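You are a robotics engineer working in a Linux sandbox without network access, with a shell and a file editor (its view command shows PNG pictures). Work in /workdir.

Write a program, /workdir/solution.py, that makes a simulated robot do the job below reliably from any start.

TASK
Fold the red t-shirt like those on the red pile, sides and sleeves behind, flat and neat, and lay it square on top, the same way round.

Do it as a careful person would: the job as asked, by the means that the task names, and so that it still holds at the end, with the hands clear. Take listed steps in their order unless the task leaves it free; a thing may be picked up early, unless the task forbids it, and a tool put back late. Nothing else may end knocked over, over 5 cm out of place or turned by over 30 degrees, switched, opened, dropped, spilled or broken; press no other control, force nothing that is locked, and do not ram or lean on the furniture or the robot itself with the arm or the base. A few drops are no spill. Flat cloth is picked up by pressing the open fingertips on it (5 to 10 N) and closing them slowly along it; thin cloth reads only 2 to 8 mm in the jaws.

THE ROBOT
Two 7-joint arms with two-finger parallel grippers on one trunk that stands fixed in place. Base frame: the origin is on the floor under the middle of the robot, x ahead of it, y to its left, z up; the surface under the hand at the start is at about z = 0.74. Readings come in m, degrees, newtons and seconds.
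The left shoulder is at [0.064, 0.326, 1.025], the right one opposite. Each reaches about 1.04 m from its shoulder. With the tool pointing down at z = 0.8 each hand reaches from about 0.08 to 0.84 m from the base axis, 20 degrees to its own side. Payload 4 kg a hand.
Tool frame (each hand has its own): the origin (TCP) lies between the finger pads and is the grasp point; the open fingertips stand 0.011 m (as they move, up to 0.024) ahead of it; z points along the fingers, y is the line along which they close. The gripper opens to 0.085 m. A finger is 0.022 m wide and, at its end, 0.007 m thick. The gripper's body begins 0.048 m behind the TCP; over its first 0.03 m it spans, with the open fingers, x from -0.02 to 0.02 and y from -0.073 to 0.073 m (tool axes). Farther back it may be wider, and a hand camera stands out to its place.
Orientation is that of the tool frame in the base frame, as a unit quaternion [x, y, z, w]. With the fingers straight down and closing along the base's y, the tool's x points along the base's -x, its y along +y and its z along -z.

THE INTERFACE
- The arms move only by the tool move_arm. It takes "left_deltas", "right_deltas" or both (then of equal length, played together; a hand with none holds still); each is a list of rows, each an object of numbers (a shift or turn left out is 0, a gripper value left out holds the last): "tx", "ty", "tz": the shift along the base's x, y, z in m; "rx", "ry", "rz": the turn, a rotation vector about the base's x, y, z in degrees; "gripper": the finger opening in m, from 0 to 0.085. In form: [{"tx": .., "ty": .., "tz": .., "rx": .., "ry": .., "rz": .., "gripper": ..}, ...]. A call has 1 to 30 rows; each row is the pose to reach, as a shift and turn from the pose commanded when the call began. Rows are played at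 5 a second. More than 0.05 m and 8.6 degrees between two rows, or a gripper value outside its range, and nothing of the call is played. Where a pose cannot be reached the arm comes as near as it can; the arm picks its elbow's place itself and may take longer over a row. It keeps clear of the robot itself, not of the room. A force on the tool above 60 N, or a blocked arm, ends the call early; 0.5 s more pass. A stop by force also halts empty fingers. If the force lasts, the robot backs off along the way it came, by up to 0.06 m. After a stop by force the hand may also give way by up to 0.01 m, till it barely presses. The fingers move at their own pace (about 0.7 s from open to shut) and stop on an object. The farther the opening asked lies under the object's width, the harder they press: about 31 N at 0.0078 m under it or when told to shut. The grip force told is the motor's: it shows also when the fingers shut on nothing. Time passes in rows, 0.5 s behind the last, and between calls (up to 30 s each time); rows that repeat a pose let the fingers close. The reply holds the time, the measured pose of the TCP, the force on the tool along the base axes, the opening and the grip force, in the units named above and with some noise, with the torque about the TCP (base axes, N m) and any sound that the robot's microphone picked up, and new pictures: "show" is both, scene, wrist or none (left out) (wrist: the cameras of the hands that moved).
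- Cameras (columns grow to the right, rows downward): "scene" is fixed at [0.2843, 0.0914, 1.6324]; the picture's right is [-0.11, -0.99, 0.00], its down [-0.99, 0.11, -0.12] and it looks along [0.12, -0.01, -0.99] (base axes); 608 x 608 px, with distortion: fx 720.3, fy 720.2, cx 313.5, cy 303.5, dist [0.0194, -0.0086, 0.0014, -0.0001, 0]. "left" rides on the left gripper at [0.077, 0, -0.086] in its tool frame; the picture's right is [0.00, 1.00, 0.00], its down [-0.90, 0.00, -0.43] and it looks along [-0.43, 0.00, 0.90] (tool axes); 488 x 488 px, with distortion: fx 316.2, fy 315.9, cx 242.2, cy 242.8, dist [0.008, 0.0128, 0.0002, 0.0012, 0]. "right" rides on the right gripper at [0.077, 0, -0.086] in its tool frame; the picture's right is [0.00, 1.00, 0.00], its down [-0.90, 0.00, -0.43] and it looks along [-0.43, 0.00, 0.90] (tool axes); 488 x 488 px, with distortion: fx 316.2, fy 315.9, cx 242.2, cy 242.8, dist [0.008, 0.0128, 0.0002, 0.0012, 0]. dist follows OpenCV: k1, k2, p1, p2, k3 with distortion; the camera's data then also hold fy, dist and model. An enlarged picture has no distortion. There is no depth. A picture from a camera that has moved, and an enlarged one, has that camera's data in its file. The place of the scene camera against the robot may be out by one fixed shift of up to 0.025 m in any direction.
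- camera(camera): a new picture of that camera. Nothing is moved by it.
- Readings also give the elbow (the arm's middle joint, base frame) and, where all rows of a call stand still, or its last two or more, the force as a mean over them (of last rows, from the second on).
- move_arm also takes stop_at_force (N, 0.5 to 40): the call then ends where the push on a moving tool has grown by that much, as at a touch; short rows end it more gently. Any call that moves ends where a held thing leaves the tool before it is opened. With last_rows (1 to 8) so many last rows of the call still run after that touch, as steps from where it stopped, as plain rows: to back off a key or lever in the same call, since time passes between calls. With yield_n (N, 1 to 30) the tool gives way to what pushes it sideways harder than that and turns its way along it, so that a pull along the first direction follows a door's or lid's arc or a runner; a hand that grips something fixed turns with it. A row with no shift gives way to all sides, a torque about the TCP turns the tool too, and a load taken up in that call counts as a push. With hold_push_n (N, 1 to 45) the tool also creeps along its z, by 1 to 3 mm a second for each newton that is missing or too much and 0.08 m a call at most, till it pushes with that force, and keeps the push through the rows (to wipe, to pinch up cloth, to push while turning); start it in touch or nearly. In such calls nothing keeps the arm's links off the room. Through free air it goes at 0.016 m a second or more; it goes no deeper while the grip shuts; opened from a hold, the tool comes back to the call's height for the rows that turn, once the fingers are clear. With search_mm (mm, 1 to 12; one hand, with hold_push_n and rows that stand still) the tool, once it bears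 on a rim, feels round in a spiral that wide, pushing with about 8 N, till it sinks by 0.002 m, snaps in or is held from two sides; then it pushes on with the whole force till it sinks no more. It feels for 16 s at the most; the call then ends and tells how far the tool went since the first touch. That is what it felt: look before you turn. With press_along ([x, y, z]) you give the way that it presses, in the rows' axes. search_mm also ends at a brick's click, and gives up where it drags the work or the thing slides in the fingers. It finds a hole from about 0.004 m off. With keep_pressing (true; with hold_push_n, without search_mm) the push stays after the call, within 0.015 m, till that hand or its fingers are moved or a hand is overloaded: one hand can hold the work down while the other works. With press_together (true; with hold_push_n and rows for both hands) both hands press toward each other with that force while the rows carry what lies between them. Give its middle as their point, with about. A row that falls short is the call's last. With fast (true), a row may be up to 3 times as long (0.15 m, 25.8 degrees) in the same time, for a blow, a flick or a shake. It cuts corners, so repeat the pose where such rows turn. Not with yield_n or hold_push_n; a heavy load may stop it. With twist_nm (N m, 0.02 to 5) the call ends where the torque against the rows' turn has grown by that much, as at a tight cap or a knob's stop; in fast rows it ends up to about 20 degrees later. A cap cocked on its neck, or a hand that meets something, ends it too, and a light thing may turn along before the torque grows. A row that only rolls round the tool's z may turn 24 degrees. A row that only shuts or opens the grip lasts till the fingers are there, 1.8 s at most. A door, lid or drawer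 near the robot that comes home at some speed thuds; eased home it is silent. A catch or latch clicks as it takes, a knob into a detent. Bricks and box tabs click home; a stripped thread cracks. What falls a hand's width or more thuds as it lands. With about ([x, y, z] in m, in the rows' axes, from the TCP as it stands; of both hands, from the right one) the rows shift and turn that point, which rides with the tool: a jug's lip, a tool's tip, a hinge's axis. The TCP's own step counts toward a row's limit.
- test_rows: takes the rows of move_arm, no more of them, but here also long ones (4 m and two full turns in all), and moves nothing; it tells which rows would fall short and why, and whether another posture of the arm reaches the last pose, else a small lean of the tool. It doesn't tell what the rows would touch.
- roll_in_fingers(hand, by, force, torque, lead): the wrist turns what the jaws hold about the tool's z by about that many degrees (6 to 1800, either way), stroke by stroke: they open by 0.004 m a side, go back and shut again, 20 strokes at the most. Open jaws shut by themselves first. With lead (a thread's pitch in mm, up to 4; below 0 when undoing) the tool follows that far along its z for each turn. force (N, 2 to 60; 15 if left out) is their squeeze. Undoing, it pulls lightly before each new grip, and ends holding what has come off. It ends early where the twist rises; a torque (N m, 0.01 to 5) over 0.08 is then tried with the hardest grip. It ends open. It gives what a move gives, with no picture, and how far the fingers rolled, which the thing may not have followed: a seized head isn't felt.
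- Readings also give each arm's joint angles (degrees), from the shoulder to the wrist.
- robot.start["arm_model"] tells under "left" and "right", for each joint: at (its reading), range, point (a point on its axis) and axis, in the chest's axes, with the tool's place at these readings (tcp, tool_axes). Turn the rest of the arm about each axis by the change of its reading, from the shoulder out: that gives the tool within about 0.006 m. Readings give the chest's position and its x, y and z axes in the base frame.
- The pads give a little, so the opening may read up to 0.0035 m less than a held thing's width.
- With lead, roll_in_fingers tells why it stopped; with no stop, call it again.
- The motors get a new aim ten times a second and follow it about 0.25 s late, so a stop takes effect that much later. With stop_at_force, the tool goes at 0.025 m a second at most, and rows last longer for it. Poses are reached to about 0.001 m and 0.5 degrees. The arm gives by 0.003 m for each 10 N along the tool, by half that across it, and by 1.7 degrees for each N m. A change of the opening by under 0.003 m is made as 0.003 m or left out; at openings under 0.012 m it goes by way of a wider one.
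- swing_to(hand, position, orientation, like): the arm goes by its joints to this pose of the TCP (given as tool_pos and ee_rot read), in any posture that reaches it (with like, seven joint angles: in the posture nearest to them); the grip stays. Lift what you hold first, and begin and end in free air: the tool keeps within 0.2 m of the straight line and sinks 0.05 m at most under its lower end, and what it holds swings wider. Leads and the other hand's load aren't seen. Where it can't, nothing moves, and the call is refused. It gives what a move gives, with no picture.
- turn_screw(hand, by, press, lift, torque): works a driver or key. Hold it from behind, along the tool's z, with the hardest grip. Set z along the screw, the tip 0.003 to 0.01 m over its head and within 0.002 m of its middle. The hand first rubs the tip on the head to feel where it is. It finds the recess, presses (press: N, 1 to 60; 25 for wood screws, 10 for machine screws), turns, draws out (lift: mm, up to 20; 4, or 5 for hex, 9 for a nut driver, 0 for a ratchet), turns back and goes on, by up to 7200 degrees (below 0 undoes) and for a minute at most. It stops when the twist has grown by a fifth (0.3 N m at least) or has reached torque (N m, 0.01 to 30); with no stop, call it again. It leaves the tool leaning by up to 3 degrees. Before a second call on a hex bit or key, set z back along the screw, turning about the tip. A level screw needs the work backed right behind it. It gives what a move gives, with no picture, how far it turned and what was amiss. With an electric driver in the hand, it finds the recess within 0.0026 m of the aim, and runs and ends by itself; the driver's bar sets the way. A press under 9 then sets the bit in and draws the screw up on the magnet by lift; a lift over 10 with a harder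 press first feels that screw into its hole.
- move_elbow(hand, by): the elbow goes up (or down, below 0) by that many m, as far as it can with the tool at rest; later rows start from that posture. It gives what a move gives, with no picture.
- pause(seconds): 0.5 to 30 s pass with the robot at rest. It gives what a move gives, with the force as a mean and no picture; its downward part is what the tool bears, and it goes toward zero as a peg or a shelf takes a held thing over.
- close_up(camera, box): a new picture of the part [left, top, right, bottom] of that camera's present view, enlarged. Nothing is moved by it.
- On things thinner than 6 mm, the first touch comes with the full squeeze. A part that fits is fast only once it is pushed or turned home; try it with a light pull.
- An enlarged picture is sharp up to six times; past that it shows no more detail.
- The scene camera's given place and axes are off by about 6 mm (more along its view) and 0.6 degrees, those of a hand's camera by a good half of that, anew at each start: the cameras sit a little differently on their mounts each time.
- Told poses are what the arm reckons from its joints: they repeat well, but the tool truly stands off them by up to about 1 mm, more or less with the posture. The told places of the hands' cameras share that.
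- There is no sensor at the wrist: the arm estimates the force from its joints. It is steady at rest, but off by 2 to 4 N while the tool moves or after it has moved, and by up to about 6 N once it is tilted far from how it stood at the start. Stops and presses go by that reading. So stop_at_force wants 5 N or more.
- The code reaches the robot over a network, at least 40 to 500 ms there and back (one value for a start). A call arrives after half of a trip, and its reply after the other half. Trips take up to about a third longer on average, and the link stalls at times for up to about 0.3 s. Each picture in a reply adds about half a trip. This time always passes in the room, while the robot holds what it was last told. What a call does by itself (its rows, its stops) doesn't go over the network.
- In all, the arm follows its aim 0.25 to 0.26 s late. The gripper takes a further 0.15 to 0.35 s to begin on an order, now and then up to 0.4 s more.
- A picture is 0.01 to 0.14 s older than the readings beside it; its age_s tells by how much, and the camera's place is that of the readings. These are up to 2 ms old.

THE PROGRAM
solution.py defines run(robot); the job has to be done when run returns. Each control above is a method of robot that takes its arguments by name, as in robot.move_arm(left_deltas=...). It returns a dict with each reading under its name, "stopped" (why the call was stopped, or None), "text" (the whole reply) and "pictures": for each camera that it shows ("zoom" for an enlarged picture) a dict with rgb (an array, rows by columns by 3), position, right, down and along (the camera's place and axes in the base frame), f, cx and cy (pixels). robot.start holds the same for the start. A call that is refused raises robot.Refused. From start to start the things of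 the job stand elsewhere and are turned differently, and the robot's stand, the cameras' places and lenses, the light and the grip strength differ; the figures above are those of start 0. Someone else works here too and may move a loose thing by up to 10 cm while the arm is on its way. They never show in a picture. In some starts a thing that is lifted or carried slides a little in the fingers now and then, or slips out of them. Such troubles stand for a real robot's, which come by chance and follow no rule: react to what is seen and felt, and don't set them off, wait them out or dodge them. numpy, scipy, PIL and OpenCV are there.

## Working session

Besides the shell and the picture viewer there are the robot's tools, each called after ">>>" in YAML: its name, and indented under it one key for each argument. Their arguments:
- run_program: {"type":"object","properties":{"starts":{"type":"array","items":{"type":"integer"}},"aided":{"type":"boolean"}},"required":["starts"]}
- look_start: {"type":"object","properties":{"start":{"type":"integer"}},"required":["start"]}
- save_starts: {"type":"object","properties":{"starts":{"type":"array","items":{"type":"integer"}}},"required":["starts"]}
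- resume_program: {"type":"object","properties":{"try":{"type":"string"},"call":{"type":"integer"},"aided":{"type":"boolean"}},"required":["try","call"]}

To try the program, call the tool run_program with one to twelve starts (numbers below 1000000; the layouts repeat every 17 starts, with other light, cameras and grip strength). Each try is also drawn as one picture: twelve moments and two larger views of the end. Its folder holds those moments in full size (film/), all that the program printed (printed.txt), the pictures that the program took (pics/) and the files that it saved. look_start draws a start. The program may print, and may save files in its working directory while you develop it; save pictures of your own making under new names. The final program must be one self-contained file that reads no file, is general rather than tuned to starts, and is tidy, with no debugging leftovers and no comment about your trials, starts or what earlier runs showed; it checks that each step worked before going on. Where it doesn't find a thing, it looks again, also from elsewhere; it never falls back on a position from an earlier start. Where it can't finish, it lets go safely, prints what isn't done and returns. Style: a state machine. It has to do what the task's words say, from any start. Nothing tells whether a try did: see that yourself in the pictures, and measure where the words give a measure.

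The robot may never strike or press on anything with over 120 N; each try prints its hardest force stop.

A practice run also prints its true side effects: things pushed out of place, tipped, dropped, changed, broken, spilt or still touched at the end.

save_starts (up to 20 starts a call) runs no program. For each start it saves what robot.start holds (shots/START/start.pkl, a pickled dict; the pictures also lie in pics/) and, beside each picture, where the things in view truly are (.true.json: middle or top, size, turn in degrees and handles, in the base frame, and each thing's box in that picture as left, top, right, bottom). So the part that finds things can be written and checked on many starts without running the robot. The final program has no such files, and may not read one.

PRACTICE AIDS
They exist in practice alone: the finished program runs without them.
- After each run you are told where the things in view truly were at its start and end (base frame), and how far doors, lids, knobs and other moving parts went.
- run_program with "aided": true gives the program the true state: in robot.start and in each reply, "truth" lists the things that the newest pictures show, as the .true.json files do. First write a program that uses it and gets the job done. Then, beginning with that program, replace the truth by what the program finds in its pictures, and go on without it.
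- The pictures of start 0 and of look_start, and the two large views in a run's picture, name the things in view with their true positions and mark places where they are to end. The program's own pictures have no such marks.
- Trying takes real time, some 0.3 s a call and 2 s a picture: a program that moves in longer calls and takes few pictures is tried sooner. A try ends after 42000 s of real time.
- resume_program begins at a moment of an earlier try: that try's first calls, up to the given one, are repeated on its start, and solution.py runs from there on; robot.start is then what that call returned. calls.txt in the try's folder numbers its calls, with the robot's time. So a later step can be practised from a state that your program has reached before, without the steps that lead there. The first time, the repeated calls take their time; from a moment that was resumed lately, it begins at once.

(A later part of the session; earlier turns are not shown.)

```bash
cd /workdir; ls -la . src dev runs | head -100; wc -l src/*.py dev/*.py
```

```text
.:
total 40
drwxr-xr-x  8 agent agent 4096 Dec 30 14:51 .
drwxr-xr-x 22 root  root  4096 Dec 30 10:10 ..
drwxr-xr-x  2 agent agent 4096 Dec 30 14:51 dev
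drwxr-xr-x  2 agent agent 4096 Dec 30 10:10 pics
drwxr-xr-x 22 agent agent 4096 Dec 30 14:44 runs
drwxr-xr-x 19 agent agent 4096 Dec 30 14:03 shots
-rw-r--r--  1 agent agent 5066 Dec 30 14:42 solution.py
drwxr-xr-x  2 agent agent 4096 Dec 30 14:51 src
drwxr-xr-x  3 agent agent 4096 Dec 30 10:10 start0

dev:
total 9740
drwxr-xr-x 2 agent agent    4096 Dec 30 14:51 .
drwxr-xr-x 8 agent agent    4096 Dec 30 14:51 ..
-rw-r--r-- 1 agent agent     701 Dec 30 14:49 col.py
-rw-r--r-- 1 agent agent     716 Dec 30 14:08 e1.py
-rw-r--r-- 1 agent agent    1884 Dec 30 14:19 e2.py
-rw-r--r-- 1 agent agent    1119 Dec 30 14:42 e3.py
-rw-r--r-- 1 agent agent 2284635 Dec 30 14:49 g.png
-rw-r--r-- 1 agent agent 1941564 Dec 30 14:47 g2.png
-rw-r--r-- 1 agent agent     683 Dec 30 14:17 grid.py
-rw-r--r-- 1 agent agent    3947 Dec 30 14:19 lib.py
-rw-r--r-- 1 agent agent 3293893 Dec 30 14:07 m0.png
-rw-r--r-- 1 agent agent 2393890 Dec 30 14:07 m1.png
-rw-r--r-- 1 agent agent     748 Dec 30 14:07 mont.py
-rw-r--r-- 1 agent agent    1004 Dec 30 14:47 sv.py
-rw-r--r-- 1 agent agent    1146 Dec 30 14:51 t_table.py
-rw-r--r-- 1 agent agent    1140 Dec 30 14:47 vis.py

runs:
total 88
drwxr-xr-x 22 agent agent 4096 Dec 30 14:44 .
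drwxr-xr-x  8 agent agent 4096 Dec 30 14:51 ..
drwxr-xr-x  3 agent agent 4096 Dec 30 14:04 002_start1
drwxr-xr-x  4 agent agent 4096 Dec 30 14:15 003_start0
drwxr-xr-x  4 agent agent 4096 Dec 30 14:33 004_start0
drwxr-xr-x  4 agent agent 4096 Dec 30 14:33 004_start11
drwxr-xr-x  4 agent agent 4096 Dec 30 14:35 004_start3
drwxr-xr-x  4 agent agent 4096 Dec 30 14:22 004_start5
drwxr-xr-x  4 agent agent 4096 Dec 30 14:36 004_start6
drwxr-xr-x  4 agent agent 4096 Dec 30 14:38 004_start8
drwxr-xr-x  4 agent agent 4096 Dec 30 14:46 005_start0
drwxr-xr-x  4 agent agent 4096 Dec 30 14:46 005_start1
drwxr-xr-x  4 agent agent 4096 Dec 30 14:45 005_start10
drwxr-xr-x  4 agent agent 4096 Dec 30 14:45 005_start11
drwxr-xr-x  4 agent agent 4096 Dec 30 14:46 005_start13
drwxr-xr-x  4 agent agent 4096 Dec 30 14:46 005_start14
drwxr-xr-x  4 agent agent 4096 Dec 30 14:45 005_start15
drwxr-xr-x  4 agent agent 4096 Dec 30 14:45 005_start2
drwxr-xr-x  4 agent agent 4096 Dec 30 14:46 005_start4
drwxr-xr-x  4 agent agent 4096 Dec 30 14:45 005_start5
drwxr-xr-x  4 agent agent 4096 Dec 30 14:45 005_start7
drwxr-xr-x  4 agent agent 4096 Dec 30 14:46 005_start9

src:
total 36
drwxr-xr-x 2 agent agent  4096 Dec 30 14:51 .
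drwxr-xr-x 8 agent agent  4096 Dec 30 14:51 ..
-rw-r--r-- 1 agent agent  1035 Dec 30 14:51 a_head.py
-rw-r--r-- 1 agent agent  9041 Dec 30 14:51 b_arms.py
-rw-r--r-- 1 agent agent 10821 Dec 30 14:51 c_see.py
   51 src/a_head.py
  195 src/b_arms.py
  230 src/c_see.py
   16 dev/col.py
   11 dev/e1.py
   26 dev/e2.py
   16 dev/e3.py
   11 dev/grid.py
   67 dev/lib.py
   12 dev/mont.py
   17 dev/sv.py
   17 dev/t_table.py
   20 dev/vis.py
  689 total
```

```bash
cd /workdir; cat src/a_head.py src/b_arms.py
```

```text
"""Unfolds a crumpled t-shirt, folds it like those on the pile and lays it on top."""
import cv2
import numpy as np
from scipy import ndimage, optimize
from scipy.spatial.transform import Rotation

HANDS = ("left", "right")
OPEN = 0.085
FINGERS_DOWN = Rotation.from_quat([0, 1, 0, 0])


class Setback(Exception):
    """A step did not work; the state machine looks again and goes on from what it sees."""


class GiveUp(Exception):
    """The job cannot be finished."""


def norm(v):
    return np.linalg.norm(v, axis=-1)


def unit(v):
    v = np.asarray(v, float)
    return v / max(norm(v), 1e-9)


def heading(v):
    return float(np.degrees(np.arctan2(v[1], v[0])))


def toward(degrees):
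    return np.array([np.cos(np.radians(degrees)), np.sin(np.radians(degrees))])


def left_of(v):
    return np.array([-v[1], v[0]])


def wrap(degrees, period=360.0):
    return (degrees + period / 2) % period - period / 2


def at(xy, z):
    return np.array([xy[0], xy[1], z], float)


def other(hand):
    return HANDS[hand == "left"]


# ---------------------------------------------------------------- moving

def finger_reach(opening):
    """How far the fingertips stand ahead of the TCP: they swing forward as they close."""
    return np.sqrt(0.0578 ** 2 - (opening / 2 - 0.0054) ** 2) - 0.0333


class Pose:
    """A place for the TCP. `yaw` turns the hand about its fingers (at 180 they close along y,
    with the camera on the far side); `lean` is the least tilt of the fingers away from the
    shoulder; `tilt` is a further tilt toward a direction on the table, in degrees."""

    def __init__(self, pos, yaw=None, grip=None, lean=0.0, tilt=(0.0, 0.0)):
        self.pos = np.array(pos, float)
        self.yaw, self.grip, self.lean = yaw, grip, lean
        self.tilt = np.array(tilt, float)

    def but(self, **changes):
        return Pose(**{**vars(self), **changes})

    def blend(self, goal, t):
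        def mix(a, b):
            return a + (b - a) * t
        return Pose(mix(self.pos, goal.pos), mix(self.yaw, goal.yaw), goal.grip,
                    mix(self.lean, goal.lean), mix(self.tilt, goal.tilt))


class Arm:
    """What one arm can reach, and how its hand has to lean to get there."""

    def __init__(self, model, chest):
        points = np.array(model["point"])
        self.shoulder = np.array([*points[0][:2], points[1][2]]) + chest
        self.upper = norm(points[3] - points[1])
        self.fore = norm(points[5] - points[3])
        self.hand = norm(np.array(model["tcp"]) - points[5])

    def radius(self, xy):
        return norm(np.asarray(xy)[..., :2] - self.shoulder[:2])

    def azimuth(self, xy):
        return heading(np.asarray(xy)[:2] - self.shoulder[:2])

    def spare(self, pos):
        """How much farther the stretched arm could reach."""
        return self.upper + self.fore + self.hand - 0.025 - norm(np.asarray(pos) - self.shoulder)

    def ceiling(self, xy):
        """The greatest height that the TCP reaches with ease over this place."""
        reach = self.upper + self.fore + self.hand - 0.05
        return self.shoulder[2] + np.sqrt(max(reach ** 2 - self.radius(xy) ** 2, 0.0))

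    def least_lean(self, pos):
        """The smallest outward tilt of the fingers that keeps elbow and wrist off their stops."""
        lean = np.radians(np.arange(0.0, 135.0, 0.25))
        out = self.radius(pos) - self.hand * np.sin(lean)
        up = pos[2] - self.shoulder[2] + self.hand * np.cos(lean)
        span = np.hypot(out, up)
        longest = self.upper + self.fore - 0.018
        cosine = (span ** 2 + self.fore ** 2 - self.upper ** 2) / (2 * span * self.fore)
        forearm = np.arctan2(up, out) - np.arccos(np.clip(cosine, -1, 1))
        wrist = np.degrees(forearm + np.pi / 2 - lean)
        excess = np.maximum(np.maximum(span - longest, (wrist - 106) / 300), 0)
        return float(np.degrees(lean[np.argmin(excess)]))

    def orientation(self, pose):
        lean = max(pose.lean, self.least_lean(pose.pos))
        tilt = np.radians(lean * toward(self.azimuth(pose.pos)) + pose.tilt)
        return (Rotation.from_rotvec([tilt[1], -tilt[0], 0])
                * Rotation.from_euler("z", pose.yaw, degrees=True) * FINGERS_DOWN)

    def yaw_for(self, xy, closing=None, near=None):
        """The yaw at which the fingers close along that heading (else across the arm)."""
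        middle = self.azimuth(xy) + 180
        if closing is None:
            return middle
        near = middle if near is None else np.clip(near, middle - 45, middle + 45)
        return near + wrap(closing - 90 - near, 180)


class Arms:
    """Both arms, moved together through lists of poses."""

    def __init__(self, robot):
        self.robot = robot
        self.reading = dict(robot.start)
        chest = np.array(robot.start["chest position"])
        self.arm = {h: Arm(robot.start["arm_model"][h], chest) for h in HANDS}
        self.pose = {}
        self.sent = {}

    def __getitem__(self, hand):
        return self.arm[hand]

    def pos(self, hand):
        return np.array(self.reading[hand + "_tool_pos"], float)

    def rot(self, hand):
        return Rotation.from_quat(self.reading[hand + "_ee_rot"])

    def width(self, hand):
        return self.reading[hand + "_width"]

    def force(self, hand):
        return np.array(self.reading[hand + "_contact_force"], float)

    def swing(self, hand, pose):
        """Goes to the pose with the elbow up and the wrist's joints near their middles."""
        turn = self.arm[hand].orientation(pose)
        like = [-self.arm[hand].azimuth(pose.pos), 0, 0, 65, 0, 95, 0]
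        self.reading.update(self.robot.swing_to(hand=hand, position=pose.pos.tolist(),
                                                orientation=turn.as_quat().tolist(), like=like))
        self.pose[hand] = pose.but(grip=self.width(hand))
        self.sent[hand] = (pose.pos, turn)

    def _leg(self, starts, goals, step, turn):
        """Rows from one pose to the next, for all hands in step."""
        fine = np.linspace(0, 1, 25)
        need = np.zeros(len(fine) - 1)
        for hand, goal in goals.items():
            poses = [starts[hand].blend(goal, t) for t in fine]
            turns = Rotation.concatenate([self.arm[hand].orientation(p) for p in poses])
            angles = np.degrees((turns[1:] * turns[:-1].inv()).magnitude())
            shift = norm(goal.pos - starts[hand].pos) / len(need)
            need = np.maximum(need, np.maximum(angles / turn, shift / step))
        total = np.concatenate([[0], np.cumsum(need + 1e-9)])
        count = max(1, int(np.ceil(total[-1] - 1e-3)))
        times = np.interp(np.linspace(0, total[-1], count + 1)[1:], total, fine)
        return [{h: starts[h].blend(goals[h], t) for h in goals} for t in times]

    def rows(self, ways, step, turn):
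        now = {h: self.pose[h] for h in ways}
        rows = []
        for k in range(max(map(len, ways.values()))):
            goals = {}
            for hand, way in ways.items():
                goal = way[min(k, len(way) - 1)]
                goals[hand] = goal.but(yaw=now[hand].yaw if goal.yaw is None else goal.yaw,
                                       grip=now[hand].grip if goal.grip is None else goal.grip)
            rows += self._leg(now, goals, step[min(k, len(step) - 1)], turn)
            now = goals
        return rows

    def move(self, ways, step=0.048, turn=None, rest=0, **options):
        """Moves the hands through their poses, `step` m a row (one value, or one for each leg).
        Returns the reason if the call was stopped on the way, else None."""
        ways = {h: w if isinstance(w, list) else [w] for h, w in ways.items()}
        plain = "stop_at_force" in options or "hold_push_n" in options
        rows = self.rows(ways, np.atleast_1d(step), turn or (6.5 if plain else 14))
        rows += [rows[-1]] * rest
        show = options.pop("show", "none")
        for first in range(0, len(rows), 30):
            part = rows[first:first + 30]
            stop = self._play(part, show=show if first + 30 >= len(rows) else "none", **options)
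            if stop:
                return stop
        return None

    def _play(self, rows, **options):
        deltas, fast = {}, False
        for hand in rows[0]:
            base_pos, base_turn = last_pos, last_turn = self.sent[hand]
            deltas[hand + "_deltas"] = []
            for pose in (row[hand] for row in rows):
                turn = self.arm[hand].orientation(pose)
                fast |= bool(norm(pose.pos - last_pos) > 0.0495
                             or np.degrees((turn * last_turn.inv()).magnitude()) > 8.4)
                last_pos, last_turn = pose.pos, turn
                values = [*(pose.pos - base_pos), *(turn * base_turn.inv()).as_rotvec(degrees=True),
                          np.clip(pose.grip, 0, OPEN)]
                deltas[hand + "_deltas"].append(
                    dict(zip(("tx", "ty", "tz", "rx", "ry", "rz", "gripper"), map(float, values))))
        if fast:
            options["fast"] = True
        reply = self.robot.move_arm(**deltas, **options)
        self.reading.update(reply)
        stop = reply["stopped"]
        for hand in rows[0]:
            pose = rows[-1][hand]
            if not reply["stopped"] and "hold_push_n" not in options and norm(self.pos(hand) - pose.pos) < 0.015:
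                self.pose[hand], self.sent[hand] = pose, (pose.pos, self.arm[hand].orientation(pose))
                continue
            passed = [self.pose[hand]] + [row[hand] for row in rows]
            pose = min(reversed(passed), key=lambda p: norm(p.pos - self.pos(hand)) + 0.1 * (
                self.arm[hand].orientation(p) * self.rot(hand).inv()).magnitude())
            self.pose[hand] = pose.but(pos=self.pos(hand))
            self.sent[hand] = (self.pos(hand), self.rot(hand))
            if "hold_push_n" not in options:
                stop = stop or f"the {hand} hand fell short"
        return stop

    def picture(self, camera):
        return self.robot.camera(camera=camera)["pictures"][camera]
```

```bash
cd /workdir; cat src/c_see.py; cat dev/t_table.py
```

```text
# ---------------------------------------------------------------- seeing

def redness(rgb):
    rgb = cv2.GaussianBlur(rgb.astype(np.float32), (0, 0), 0.7)
    return (rgb[..., 0] - rgb[..., 1]) / (rgb[..., 0] + rgb[..., 1] + 12)


def project(picture, points):
    """Pixels of points in the base frame; far outside for those behind the camera."""
    offset = np.asarray(points) - np.asarray(picture["position"])
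    depth = offset @ np.asarray(picture["along"])
    x = offset @ np.asarray(picture["right"]) / np.maximum(depth, 1e-3)
    y = offset @ np.asarray(picture["down"]) / np.maximum(depth, 1e-3)
    k = picture.get("dist")
    if k is not None:
        r2 = np.minimum(x * x + y * y, 2.0)
        scale = 1 + k[0] * r2 + k[1] * r2 * r2
        x, y = (x * scale + 2 * k[2] * x * y + k[3] * (r2 + 2 * x * x),
                y * scale + 2 * k[3] * x * y + k[2] * (r2 + 2 * y * y))
    pixels = np.stack([picture["f"] * x + picture["cx"],
                       picture.get("fy", picture["f"]) * y + picture["cy"]], -1)
    return np.where((depth > 0.02)[..., None], np.clip(pixels, -1e4, 1e4), -1e4)


def past_fingers(picture):
    """A weight for each pixel of a hand camera: none where the open gripper is in the way."""
    rows, cols = picture["rgb"].shape[:2]
    x = np.abs(np.arange(cols) - picture["cx"])[None, :] / picture["f"]
    y = (np.arange(rows) - picture["cy"])[:, None] / picture["f"]
    free = (y < 0.115) | ((x < 0.29) & (y < 0.52)) | (x > 0.52 + 1.1 * (y - 0.115))
    free[[0, -1], :] = False
    free[:, [0, -1]] = False
    return np.minimum(cv2.distanceTransform(free.astype(np.uint8), cv2.DIST_L2, 3) / 30, 1)


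def disc(radius):
    size = 2 * max(int(round(radius)), 1) + 1
    return cv2.getStructuringElement(cv2.MORPH_ELLIPSE, (size, size))


class TopView:
    """Pictures of the hand cameras, laid together on a level plane at height z."""

    def __init__(self, pictures, z, low=(0.0, -1.3), high=(1.3, 1.3), cell=0.003):
        self.low, self.cell = np.array(low, float), cell
        self.xy = np.stack(np.meshgrid(*(np.arange(a, b, cell) for a, b in zip(low, high)),
                                       indexing="ij"), -1)
        points = np.dstack([self.xy, np.full(self.xy.shape[:2], z)])
        self.layers = []
        for picture in pictures:
            pixels = project(picture, points).astype(np.float32)
            planes = np.dstack([redness(picture["rgb"]), picture["rgb"].mean(2),
                                past_fingers(picture)]).astype(np.float32)
            red, grey, weight = cv2.split(cv2.remap(planes, pixels, None, cv2.INTER_LINEAR))
            ray = points - np.asarray(picture["position"])
            weight = weight * (ray[..., 2] ** 2 / norm(ray) ** 3) ** 2
            self.layers.append((red, grey, weight))
        total = sum(weight for _, _, weight in self.layers)
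        self.seen = total > 0
        self.red = sum(red * weight for red, _, weight in self.layers) / (total + 1e-12)
        self.grey = sum(grey * weight for _, grey, weight in self.layers) / (total + 1e-12)

    def sample(self, plane, points, order=1):
        index = (np.asarray(points, float) - self.low) / self.cell
        return ndimage.map_coordinates(np.asarray(plane, np.float32), np.moveaxis(index, -1, 0).reshape(2, -1),
                                       order=order).reshape(index.shape[:-1])

    def grow(self, mask, by):
        change = cv2.dilate if by > 0 else cv2.erode
        return change(mask.astype(np.uint8), disc(abs(by) / self.cell)) > 0

    def blobs(self, table=None, without=None):
        """The red things in view, largest first."""
        level = 0.28
        if table is not None:
            margin = table.margin(self.xy)
            level = np.where(margin > 0.012, 0.22, np.where(margin > -0.08, 0.29, 9))
        red = self.red > level
        if without is not None:
            red &= ~without
        red = self.grow(self.grow(red, -0.004), 0.004)
        labels, count = ndimage.label(red)
        sizes = ndimage.sum(red, labels, range(1, count + 1)) * self.cell ** 2
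        return [Blob(self, labels == k + 1) for k in np.argsort(-sizes) if sizes[k] > 0.004]


class Blob:
    """One red thing in a top view, with the pale print on it."""

    def __init__(self, view, red):
        self.view = view
        self.mask = ndimage.binary_fill_holes(view.grow(view.grow(red, 0.005), -0.005) | red)
        self.points = view.xy[self.mask]
        self.area = len(self.points) * view.cell ** 2
        self.centre = self.points.mean(0)
        contours, _ = cv2.findContours(self.mask.astype(np.uint8), cv2.RETR_EXTERNAL, cv2.CHAIN_APPROX_NONE)
        self.outline = view.low + max(contours, key=len)[:, 0, ::-1] * view.cell
        self.whole = bool(view.seen[view.grow(self.mask, 0.01)].all())
        pale = view.grow(self.mask, -0.008) & (view.red < 0.2) & (view.grey > 1.35 * np.median(view.grey[red]))
        self.print_points = view.xy[pale]
        self.print_area = len(self.print_points) * view.cell ** 2

    def depth(self):
        """The distance from the outline for each cell, positive inside."""
        inside = self.mask.astype(np.uint8)
        signed = cv2.distanceTransform(inside, cv2.DIST_L2, 5) - cv2.distanceTransform(1 - inside, cv2.DIST_L2, 5)
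        return (signed - 0.5 * np.sign(signed)) * self.view.cell


class Table:
    """The table top: `corner` is its near left corner, `along` runs to the right on its near
    edge and `back` away from the robot."""

    def __init__(self, corner, back, depth, length):
        self.corner, self.back, self.depth, self.length = corner, back, depth, length
        self.along = -left_of(back)

    def point(self, along, back):
        return self.corner + along * self.along + back * self.back

    def local(self, xy):
        offset = np.asarray(xy)[..., :2] - self.corner
        return offset @ self.along, offset @ self.back

    def margin(self, xy):
        along, back = self.local(xy)
        return np.minimum(np.minimum(along, self.length - along), np.minimum(back, self.depth - back))


def find_table(view, inside):
    """The table under the point `inside`, and whether its left end was seen."""
    edge = []
    for red, grey, weight in view.layers:
        seen = view.grow(weight > 0, -0.01) & ~view.grow(view.grow(red > 0.3, -0.006), 0.03)
        top = view.grow(view.grow((red < 0.11) & (grey > 95), -0.012), 0.012)
        edge.append(view.xy[seen & top & ~view.grow(top, -view.cell)])
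    edge = np.concatenate(edge)
    best = (0, None, None)
    for angle in np.arange(-65, 65, 0.25):
        back = toward(angle)
        counts, bins = np.histogram(edge @ back, np.arange(0.1, max(inside @ back - 0.05, 0.15), 0.004))
        counts = np.convolve(counts, [1, 2, 1], "same")
        if counts.max() > best[0]:
            best = (counts.max(), back, bins[counts.argmax()] + 0.002)
    if best[0] * view.cell < 0.5:
        return None, False
    _, back, near = best
    along = -left_of(back)

    def first_edge(start, way, across):
        """How far from `start` the first straight step in brightness lies, and whether there is one."""
        steps = np.arange(0, 1.4, view.cell)
        points = start + steps[:, None, None] * way + across[None, :, None] * left_of(way)
        strength = np.zeros(len(steps) - 4)
        seen_to = 0.0
        for red, grey, weight in view.layers:
            valid = view.sample(view.grow(weight > 0, -0.01) & ~view.grow(red > 0.3, 0.02), points) > 0.9
            value = np.log(view.sample(grey, points) + 10)
            change = np.where(valid[4:] & valid[:-4], value[4:] - value[:-4], np.nan)
            enough = np.isfinite(change).sum(1) > 0.4 * len(across)
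            if enough.any():
                low, high = np.nanpercentile(change[enough], [25, 75], axis=1)
                strength[enough] = np.maximum(strength[enough], np.maximum(low, -high))
                seen_to = max(seen_to, steps[2:-2][enough].max())
        found = np.flatnonzero(strength > 0.05)
        if not len(found):
            return seen_to, False
        return steps[2 + found[0] + strength[found[0]:found[0] + 5].argmax()], True

    foot = inside + (near - inside @ back) * back
    across = np.arange(-0.22, 0.22, 0.01)
    depth = 0.5 + first_edge(foot + 0.5 * back - 0.15 * along, back, across)[0]
    to_left, left_seen = first_edge(foot + 0.33 * back, -along, across)
    to_right = first_edge(foot + 0.33 * back, along, across)[0]
    return Table(foot - to_left * along, back, depth, to_left + to_right), left_seen


class Packet:
    """A folded shirt seen from above: its middle, the way to its collar and its size."""

    def __init__(self, centre, up, width, length):
        self.centre, self.up, self.width, self.length = np.array(centre), np.array(up), width, length
        self.side = left_of(self.up)

    def point(self, up, side):
        return self.centre + up * self.up + side * self.side

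    def local(self, xy):
        offset = np.asarray(xy)[..., :2] - self.centre
        return offset @ self.up, offset @ self.side

    def corners(self):
        return np.array([self.point(u * self.length / 2, s * self.width / 2)
                         for u, s in ((1, 1), (1, -1), (-1, -1), (-1, 1))])

    def distance(self, xy):
        """From its edge, negative inside."""
        up, side = self.local(xy)
        up, side = np.abs(up) - self.length / 2, np.abs(side) - self.width / 2
        return np.hypot(np.maximum(up, 0), np.maximum(side, 0)) + np.minimum(np.maximum(up, side), 0)

    def moved(self, by):
        return Packet(self.centre + by, self.up, self.width, self.length)


def fit_packet(blob):
    """The rectangle that fits the blob, with `up` toward the end that has the collar's notch."""
    centre, size, angle = cv2.minAreaRect(blob.outline.astype(np.float32))
    if size[0] < size[1]:
        size, angle = size[::-1], angle + 90

    def build(p):
        return Packet(p[:2], toward(np.degrees(p[2])), p[3], p[4])

    fit = optimize.least_squares(lambda p: build(p).distance(blob.outline),
                                 [*centre, np.radians(angle), size[1], size[0]], loss="soft_l1", f_scale=0.003)
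    packet = build(fit.x)
    up, side = packet.local(blob.outline)
    roughness = []
    for end in (1, -1):
        rim = (end * up > packet.length / 2 - 0.035) & (np.abs(side) < 0.4 * packet.width)
        curve = np.polyfit(side[rim], up[rim], 2) if rim.sum() > 10 else [0]
        roughness.append(np.std(up[rim] - np.polyval(curve, side[rim])) if rim.any() else 0)
    if roughness[1] > roughness[0]:
        packet = Packet(packet.centre, -packet.up, packet.width, packet.length)
    packet.misfit = float(np.mean(np.abs(packet.distance(blob.outline))))
    packet.roughness = roughness
    return packet

import sys,pickle,time; sys.path.insert(0,'dev')
exec(open('src/a_head.py').read()+open('src/c_see.py').read())
for s in (0,1,2,4,5,7,9,10,11,13,14,15):
    L=pickle.load(open(f'runs/005_start{s}/survey.pkl','rb'))
    ps=[p for c,p in L if c in('left','right')]
    for name,sel in (('near',ps[6:8]),('two',ps[0:2]),('all',ps[0:2]+ps[4:8])):
        t0=time.time()
        v=TopView(sel,0.74,cell=0.004); bl=v.blobs()
        pk=[fit_packet(b) for b in bl]
        heap=[b for b,p in zip(bl,pk) if p.misfit>0.006]
        if not heap: print(s,name,'no heap',[round(p.misfit,4) for p in pk]); continue
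        t,seen=find_table(v,heap[0].centre)
        print(s,name,t and (np.round(t.corner,3),round(heading(t.back),1),round(t.depth,3),round(t.length,3)),seen,[(round(b.area,3),b.whole,round(p.misfit,4),round(b.print_area,4)) for b,p in zip(bl,pk)],round(time.time()-t0,1))
    v=TopView(sel,0.779); 
    for b in v.blobs(t):
        p=fit_packet(b)
        if p.misfit<0.006: print('   pile',np.round(p.centre,3),round(heading(p.up)-90,1),round(p.width,3),round(p.length,3),np.round(p.roughness,4),np.round(p.local(b.print_points.mean(0)),3))
```

View /workdir/start0/pics/000_scene.png

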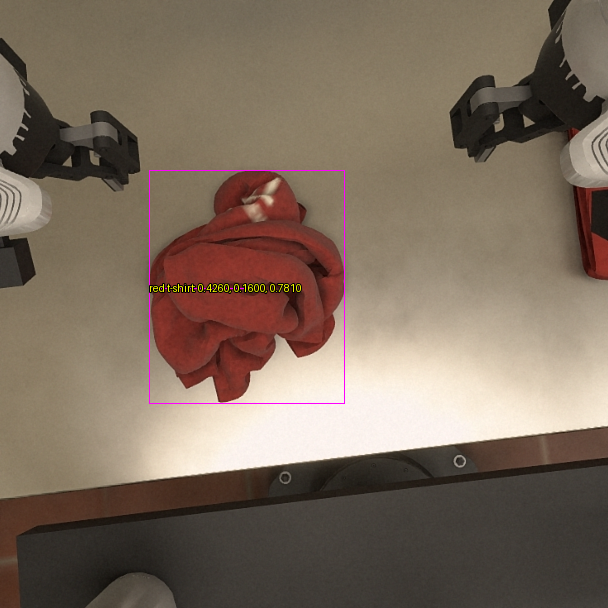

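```bash
cd /workdir; cat dev/lib.py dev/e2.py dev/vis.py; ls runs/004_start0 runs/004_start0/pics; cat runs/004_start0/printed.txt | head -50
```

```text
import time, pickle, os
import numpy as np, cv2
from scipy.spatial.transform import Rotation as Rot, Slerp
HANDS=('left','right')
DOWN=Rot.from_quat([0,1,0,0])
def down(yaw=0,pitch=0,roll=0):
    """fingers down; pitch>0 swings the fingers toward +x, roll>0 toward +y, then yaw about z"""
    return Rot.from_euler('z',yaw,degrees=True)*Rot.from_euler('x',roll,degrees=True)*Rot.from_euler('y',-pitch,degrees=True)*DOWN
class Bot:
    def __init__(s,robot):
        s.r=robot; s.st=dict(robot.start); s.n=0; s.t0=time.time()
    def upd(s,rep):
        s.st.update(rep); return rep
    def pos(s,h): return np.array(s.st[h+'_tool_pos'],float)
    def rot(s,h): return Rot.from_quat(s.st[h+'_ee_rot'])
    def log(s,tag=''):
        print(f"[{s.st['time_s']:.1f} {time.time()-s.t0:.0f}s] {tag}",*[f"{h[0]} {np.round(s.pos(h),3)} w{s.st[h+'_width']:.4f} F{s.st[h+'_contact_force']} g{s.st[h+'_grip_force']}" for h in HANDS],(s.st.get('stopped') or '')[:60],'J',*[np.round(s.st[h+'_joint angles']).astype(int) for h in HANDS],[l[:200] for l in s.st['text'].split(chr(10)) if 'reach' in l or 'short' in l],flush=True)
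    def play(s,paths,**kw):
        """paths: hand -> list of (pos,rot,grip)"""
        n=max(len(p) for p in paths.values())
        for a in range(0,n,30):
            args={}
            for h,p in paths.items():
                p=p+[p[-1]]*(n-len(p)); rows=[]
                p0,r0=s.pos(h),s.rot(h)
                for q,r,g in p[a:a+30]:
                    d=np.asarray(q)-p0; v=(r*r0.inv()).as_rotvec(degrees=True)
                    row=dict(zip(('tx','ty','tz','rx','ry','rz'),map(float,[*d,*v])))
                    if g is not None: row['gripper']=float(g)
                    rows.append(row)
                args[h+'_deltas']=rows
            rep=s.upd(s.r.move_arm(**args,**kw))
            if rep['stopped']: print('STOP',rep['stopped']); break
        return rep
    def go(s,step=0.045,turn=8,hold=0,**kw):
        goals={h:kw.pop(h) for h in HANDS if h in kw}
        goals={h:(g if isinstance(g,list) else [g]) for h,g in goals.items()}
        cur={h:(s.pos(h),s.rot(h)) for h in goals}; paths={h:[] for h in goals}
        for k in range(max(map(len,goals.values()))):
            nx={}
            for h,g in goals.items():
                g=g[min(k,len(g)-1)]; g=tuple(g)+(None,)*(3-len(g))
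                nx[h]=(cur[h][0] if g[0] is None else np.array(g[0],float),cur[h][1] if g[1] is None else g[1],g[2])
            n=max(1,*[int(np.ceil(max(np.linalg.norm(nx[h][0]-cur[h][0])/step,np.degrees((nx[h][1]*cur[h][1].inv()).magnitude())/turn))) for h in goals])
            for h in goals:
                v=(nx[h][1]*cur[h][1].inv()).as_rotvec()
                for i in range(1,n+1):
                    paths[h].append((cur[h][0]+(nx[h][0]-cur[h][0])*i/n,Rot.from_rotvec(v*i/n)*cur[h][1],nx[h][2]))
                cur[h]=nx[h][:2]
        for h in paths: paths[h]+=[paths[h][-1]]*hold
        return s.play(paths,**kw)
    def cam(s,c,tag=None):
        rep=s.r.camera(camera=c); p=rep['pictures'][c]
        if tag: pickle.dump(p,open(f'{tag}_{c}.pkl','wb'))
        if 'truth' in rep: print('truth',[{k:v for k,v in t.items() if k not in('box',)} for t in (rep['truth']['things'] if isinstance(rep['truth'],dict) else rep['truth']) if t['name']=='red t-shirt'])
        return p
def truth(rep,name='red t-shirt'):
    t=rep['truth']; t=t['things'] if isinstance(t,dict) else t
    return [x for x in t if x['name']==name][0]
def ori(yaw,pitch=0,az=0):
    """yaw about the finger axis first, then the fingers lean toward azimuth az"""
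    ax=np.array([np.sin(np.radians(az)),-np.cos(np.radians(az)),0])
    return Rot.from_rotvec(ax*np.radians(pitch))*Rot.from_euler('z',yaw,degrees=True)*DOWN
def pt(b):
    try:
        t=truth(b.st); print('   T neck',t['neck'],'own',t['own_corners'],'c',t['centre'],'top',t['top_z'],'open',t['lies_open'],flush=True)
    except Exception as e: print('   T none')
def run(robot):
    b=Bot(robot); b.log('start')
    t=truth(b.st); neck=np.array(t['neck']); c=np.array(t['centre'])
    V={0.426:0,0.41:1,0.486:2,0.451:3,0.546:4,0.549:5}[t['centre'][0]]
    u=(neck-c)[:2]; u/=np.linalg.norm(u); a=np.degrees(np.arctan2(u[1],u[0]))
    yaw=a+(0 if V in(0,3) else 90); y0=0 if V in(0,3) else 90
    p=neck[:2]-u*0.02
    b.go(left=[([*p,0.95],ori(yaw),0.06),([*p,0.80],ori(yaw),0.06)],right=([0.42,-0.2,1.25],ori(-90,10))); b.log('above')
    b.go(left=([*p,0.775],ori(yaw))); b.log('near')
    b.play({'left':[(b.pos('left'),b.rot('left'),g) for g in (0.06,0.06,0.06,0.045,0.03,0.015,0,0,0)]},hold_push_n=6); b.log('closed')
    Y=c[1]+0.05
    if V in (0,1,4):
        b.go(left=[([*p,1.0],ori(yaw)),([0.42,Y,1.42],ori(y0,50))],hold=2,show='scene'); b.log('lift'); pt(b)
        if V==4:
            q=b.pos('left'); r=b.rot('left')
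            b.play({'left':[(q+[0,0,dz],r,None) for dz in (.1,0,.1,0,.1,0,0,0)]},fast=True,show='scene'); b.log('shake'); pt(b)
        b.go(left=[([0.3,Y,1.33],ori(y0,40)),([0.85,Y,0.8],ori(y0,30))]); b.log('laid')
        b.go(left=[(None,None,0.06),(None,None,0.06),(None,None,0.06),([0.85,Y,0.9],None),([0.45,Y+0.2,1.25],ori(90,10),0.085)],show='both'); b.log('open'); pt(b)
    else:
        b.go(left=[([*p,1.0],ori(yaw)),([0.8,Y,1.38],ori(y0,70))],hold=2,show='scene'); b.log('lift'); pt(b)
        if V==5:
            q=b.pos('left'); r=b.rot('left')
            b.play({'left':[(q+[0,0,dz],r,None) for dz in (.1,0,.1,0,.1,0,0,0)]},fast=True,show='scene'); b.log('shake'); pt(b)
        b.go(left=[([0.85,Y,1.3],ori(y0,65)),([0.3,Y,0.79],ori(y0,0))]); b.log('laid')
        b.go(left=[(None,None,0.06),(None,None,0.06),(None,None,0.06),([0.3,Y,0.9],None),([0.45,Y+0.2,1.25],ori(90,10),0.085)],show='both'); b.log('open'); pt(b)
    b.go(left=([0.55,Y,1.15],ori(180,10)),show='wrist'); b.log('look'); pt(b)
import numpy as np,cv2,pickle,json
from PIL import Image
def load(png):
    p=json.load(open(png.replace('.png','.json'))); p={k:(np.array(v) if isinstance(v,list) else v) for k,v in p.items()}
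    p['rgb']=np.array(Image.open(png).convert('RGB')); return p
def project(p,P):
    d=P-np.asarray(p['position']); z=d@p['along']; zz=np.where(z>0.02,z,np.nan)
    x=d@p['right']/zz; y=d@p['down']/zz
    k=p.get('dist'); 
    if k is not None:
        r2=np.minimum(x*x+y*y,2); s=1+k[0]*r2+k[1]*r2*r2
        x,y=x*s+2*k[2]*x*y+k[3]*(r2+2*x*x),y*s+k[2]*(r2+2*y*y)+2*k[3]*x*y
    return np.stack([p['f']*x+p['cx'],p.get('fy',p['f'])*y+p['cy']],-1)
def back(p,uv,z=0.74):
    uv=np.asarray(uv,float); d=p['along']+(uv[...,:1]-p['cx'])/p['f']*p['right']+(uv[...,1:]-p['cy'])/p['f']*p['down']
    return p['position']+d*((z-p['position'][2])/d[...,2:])
def ortho(p,x0=1.4,x1=0.0,y0=1.3,y1=-1.3,res=0.004,z=0.742):
    X,Y=np.meshgrid(np.arange(x0,x1,-res),np.arange(y0,y1,-res),indexing='ij')
    uv=np.nan_to_num(project(p,np.stack([X,Y,X*0+z],-1)),nan=-9).astype(np.float32)
    return cv2.remap(p['rgb'],uv[...,0],uv[...,1],cv2.INTER_LINEAR),uv
runs/004_start0:
calls.txt
film
film.png
pics
printed.txt
solution.py

runs/004_start0/pics:
000_left.json
000_left.png
000_right.json
000_right.png
000_scene.json
000_scene.png
005_scene.json
005_scene.png
008_left.json
008_left.png
008_scene.json
008_scene.png
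009_left.json
009_left.png
[0.0 0s] start l [0.47  0.272 1.079] w0.0852 F[0.0, 0.0, 0.0] g0.0 r [ 0.451 -0.09   1.112] w0.0852 F[0.0, 0.0, 0.0] g0.0  J [138 -44  81  86  44 100 129] [ 20  21 -17  69   6  90 143] []
[3.8 22s] above l [0.547 0.147 0.8  ] w0.0604 F[1.8, -0.3, -0.9] g0.2 r [ 0.42 -0.2   1.25] w0.0852 F[1.0, 0.2, -0.1] g0.2  J [163 -68 106  91  68  75 118] [ 19   5  -4  64   4 101  68] []
[4.6 57s] near l [0.547 0.147 0.775] w0.0604 F[2.9, 2.0, 1.6] g0.4 r [ 0.42 -0.2   1.25] w0.0852 F[0.8, -0.5, -0.2] g0.2  J [163 -71 107  92  70  73 117] [ 19   5  -4  64   4 101  68] []
[9.0 265s] closed l [0.548 0.146 0.773] w0.0072 F[1.8, 0.7, 6.1] g28.2 r [ 0.42 -0.2   1.25] w0.0852 F[0.5, -0.4, -0.3] g0.0  J [163 -71 107  92  71  73 117] [ 19   5  -4  64   4 101  68] []
[13.2 449s] lift l [0.419 0.211 1.417] w0.0072 F[1.4, 1.2, 0.4] g27.7 r [ 0.42 -0.2   1.25] w0.0852 F[0.0, 0.0, 0.0] g0.1  J [117 -20  34  68  64 105 128] [ 19   5  -4  64   4 101  68] []
   T neck [0.461, 0.22, 1.361] own [[0.393, 0.182, 0.83], [0.463, 0.198, 0.832], [0.407, 0.256, 1.1], [0.393, 0.285, 1.087]] c [0.42, 0.21, 1.148] top 1.421 open 0.08
[18.8 616s] laid l [0.85 0.21 0.8 ] w0.0072 F[1.8, 1.3, 0.8] g26.5 r [ 0.42 -0.2   1.25] w0.0852 F[0.9, 0.6, 0.2] g0.1  J [168 -75 118  58  84  54 131] [ 19   5  -4  64   4 101  68] []
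[24.0 688s] open l [0.45  0.409 1.25 ] w0.0852 F[-0.3, 2.2, -1.4] g0.1 r [ 0.42 -0.2   1.25] w0.0852 F[0.2, 0.4, -0.5] g0.1  J [108 -20  90  64  23 104  83] [ 19   5  -4  64   4 101  68] []
   T neck [0.844, 0.247, 0.742] own [[0.317, 0.153, 0.745], [0.411, 0.174, 0.741], [0.576, 0.237, 0.765], [0.553, 0.271, 0.741]] c [0.623, 0.199, 0.761] top 0.806 open 0.24
[28.1 697s] look l [0.55  0.21  1.149] w0.0852 F[0.6, 0.6, 0.2] g0.1 r [ 0.42 -0.2   1.25] w0.0852 F[-0.2, -0.1, 0.7] g0.1  J [162 -24 127  66  24  88 -29] [ 19   5  -4  64   4 101  68] []
   T neck [0.844, 0.247, 0.742] own [[0.317, 0.153, 0.745], [0.411, 0.174, 0.741], [0.576, 0.237, 0.765], [0.553, 0.271, 0.741]] c [0.623, 0.199, 0.761] top 0.806 open 0.24
```

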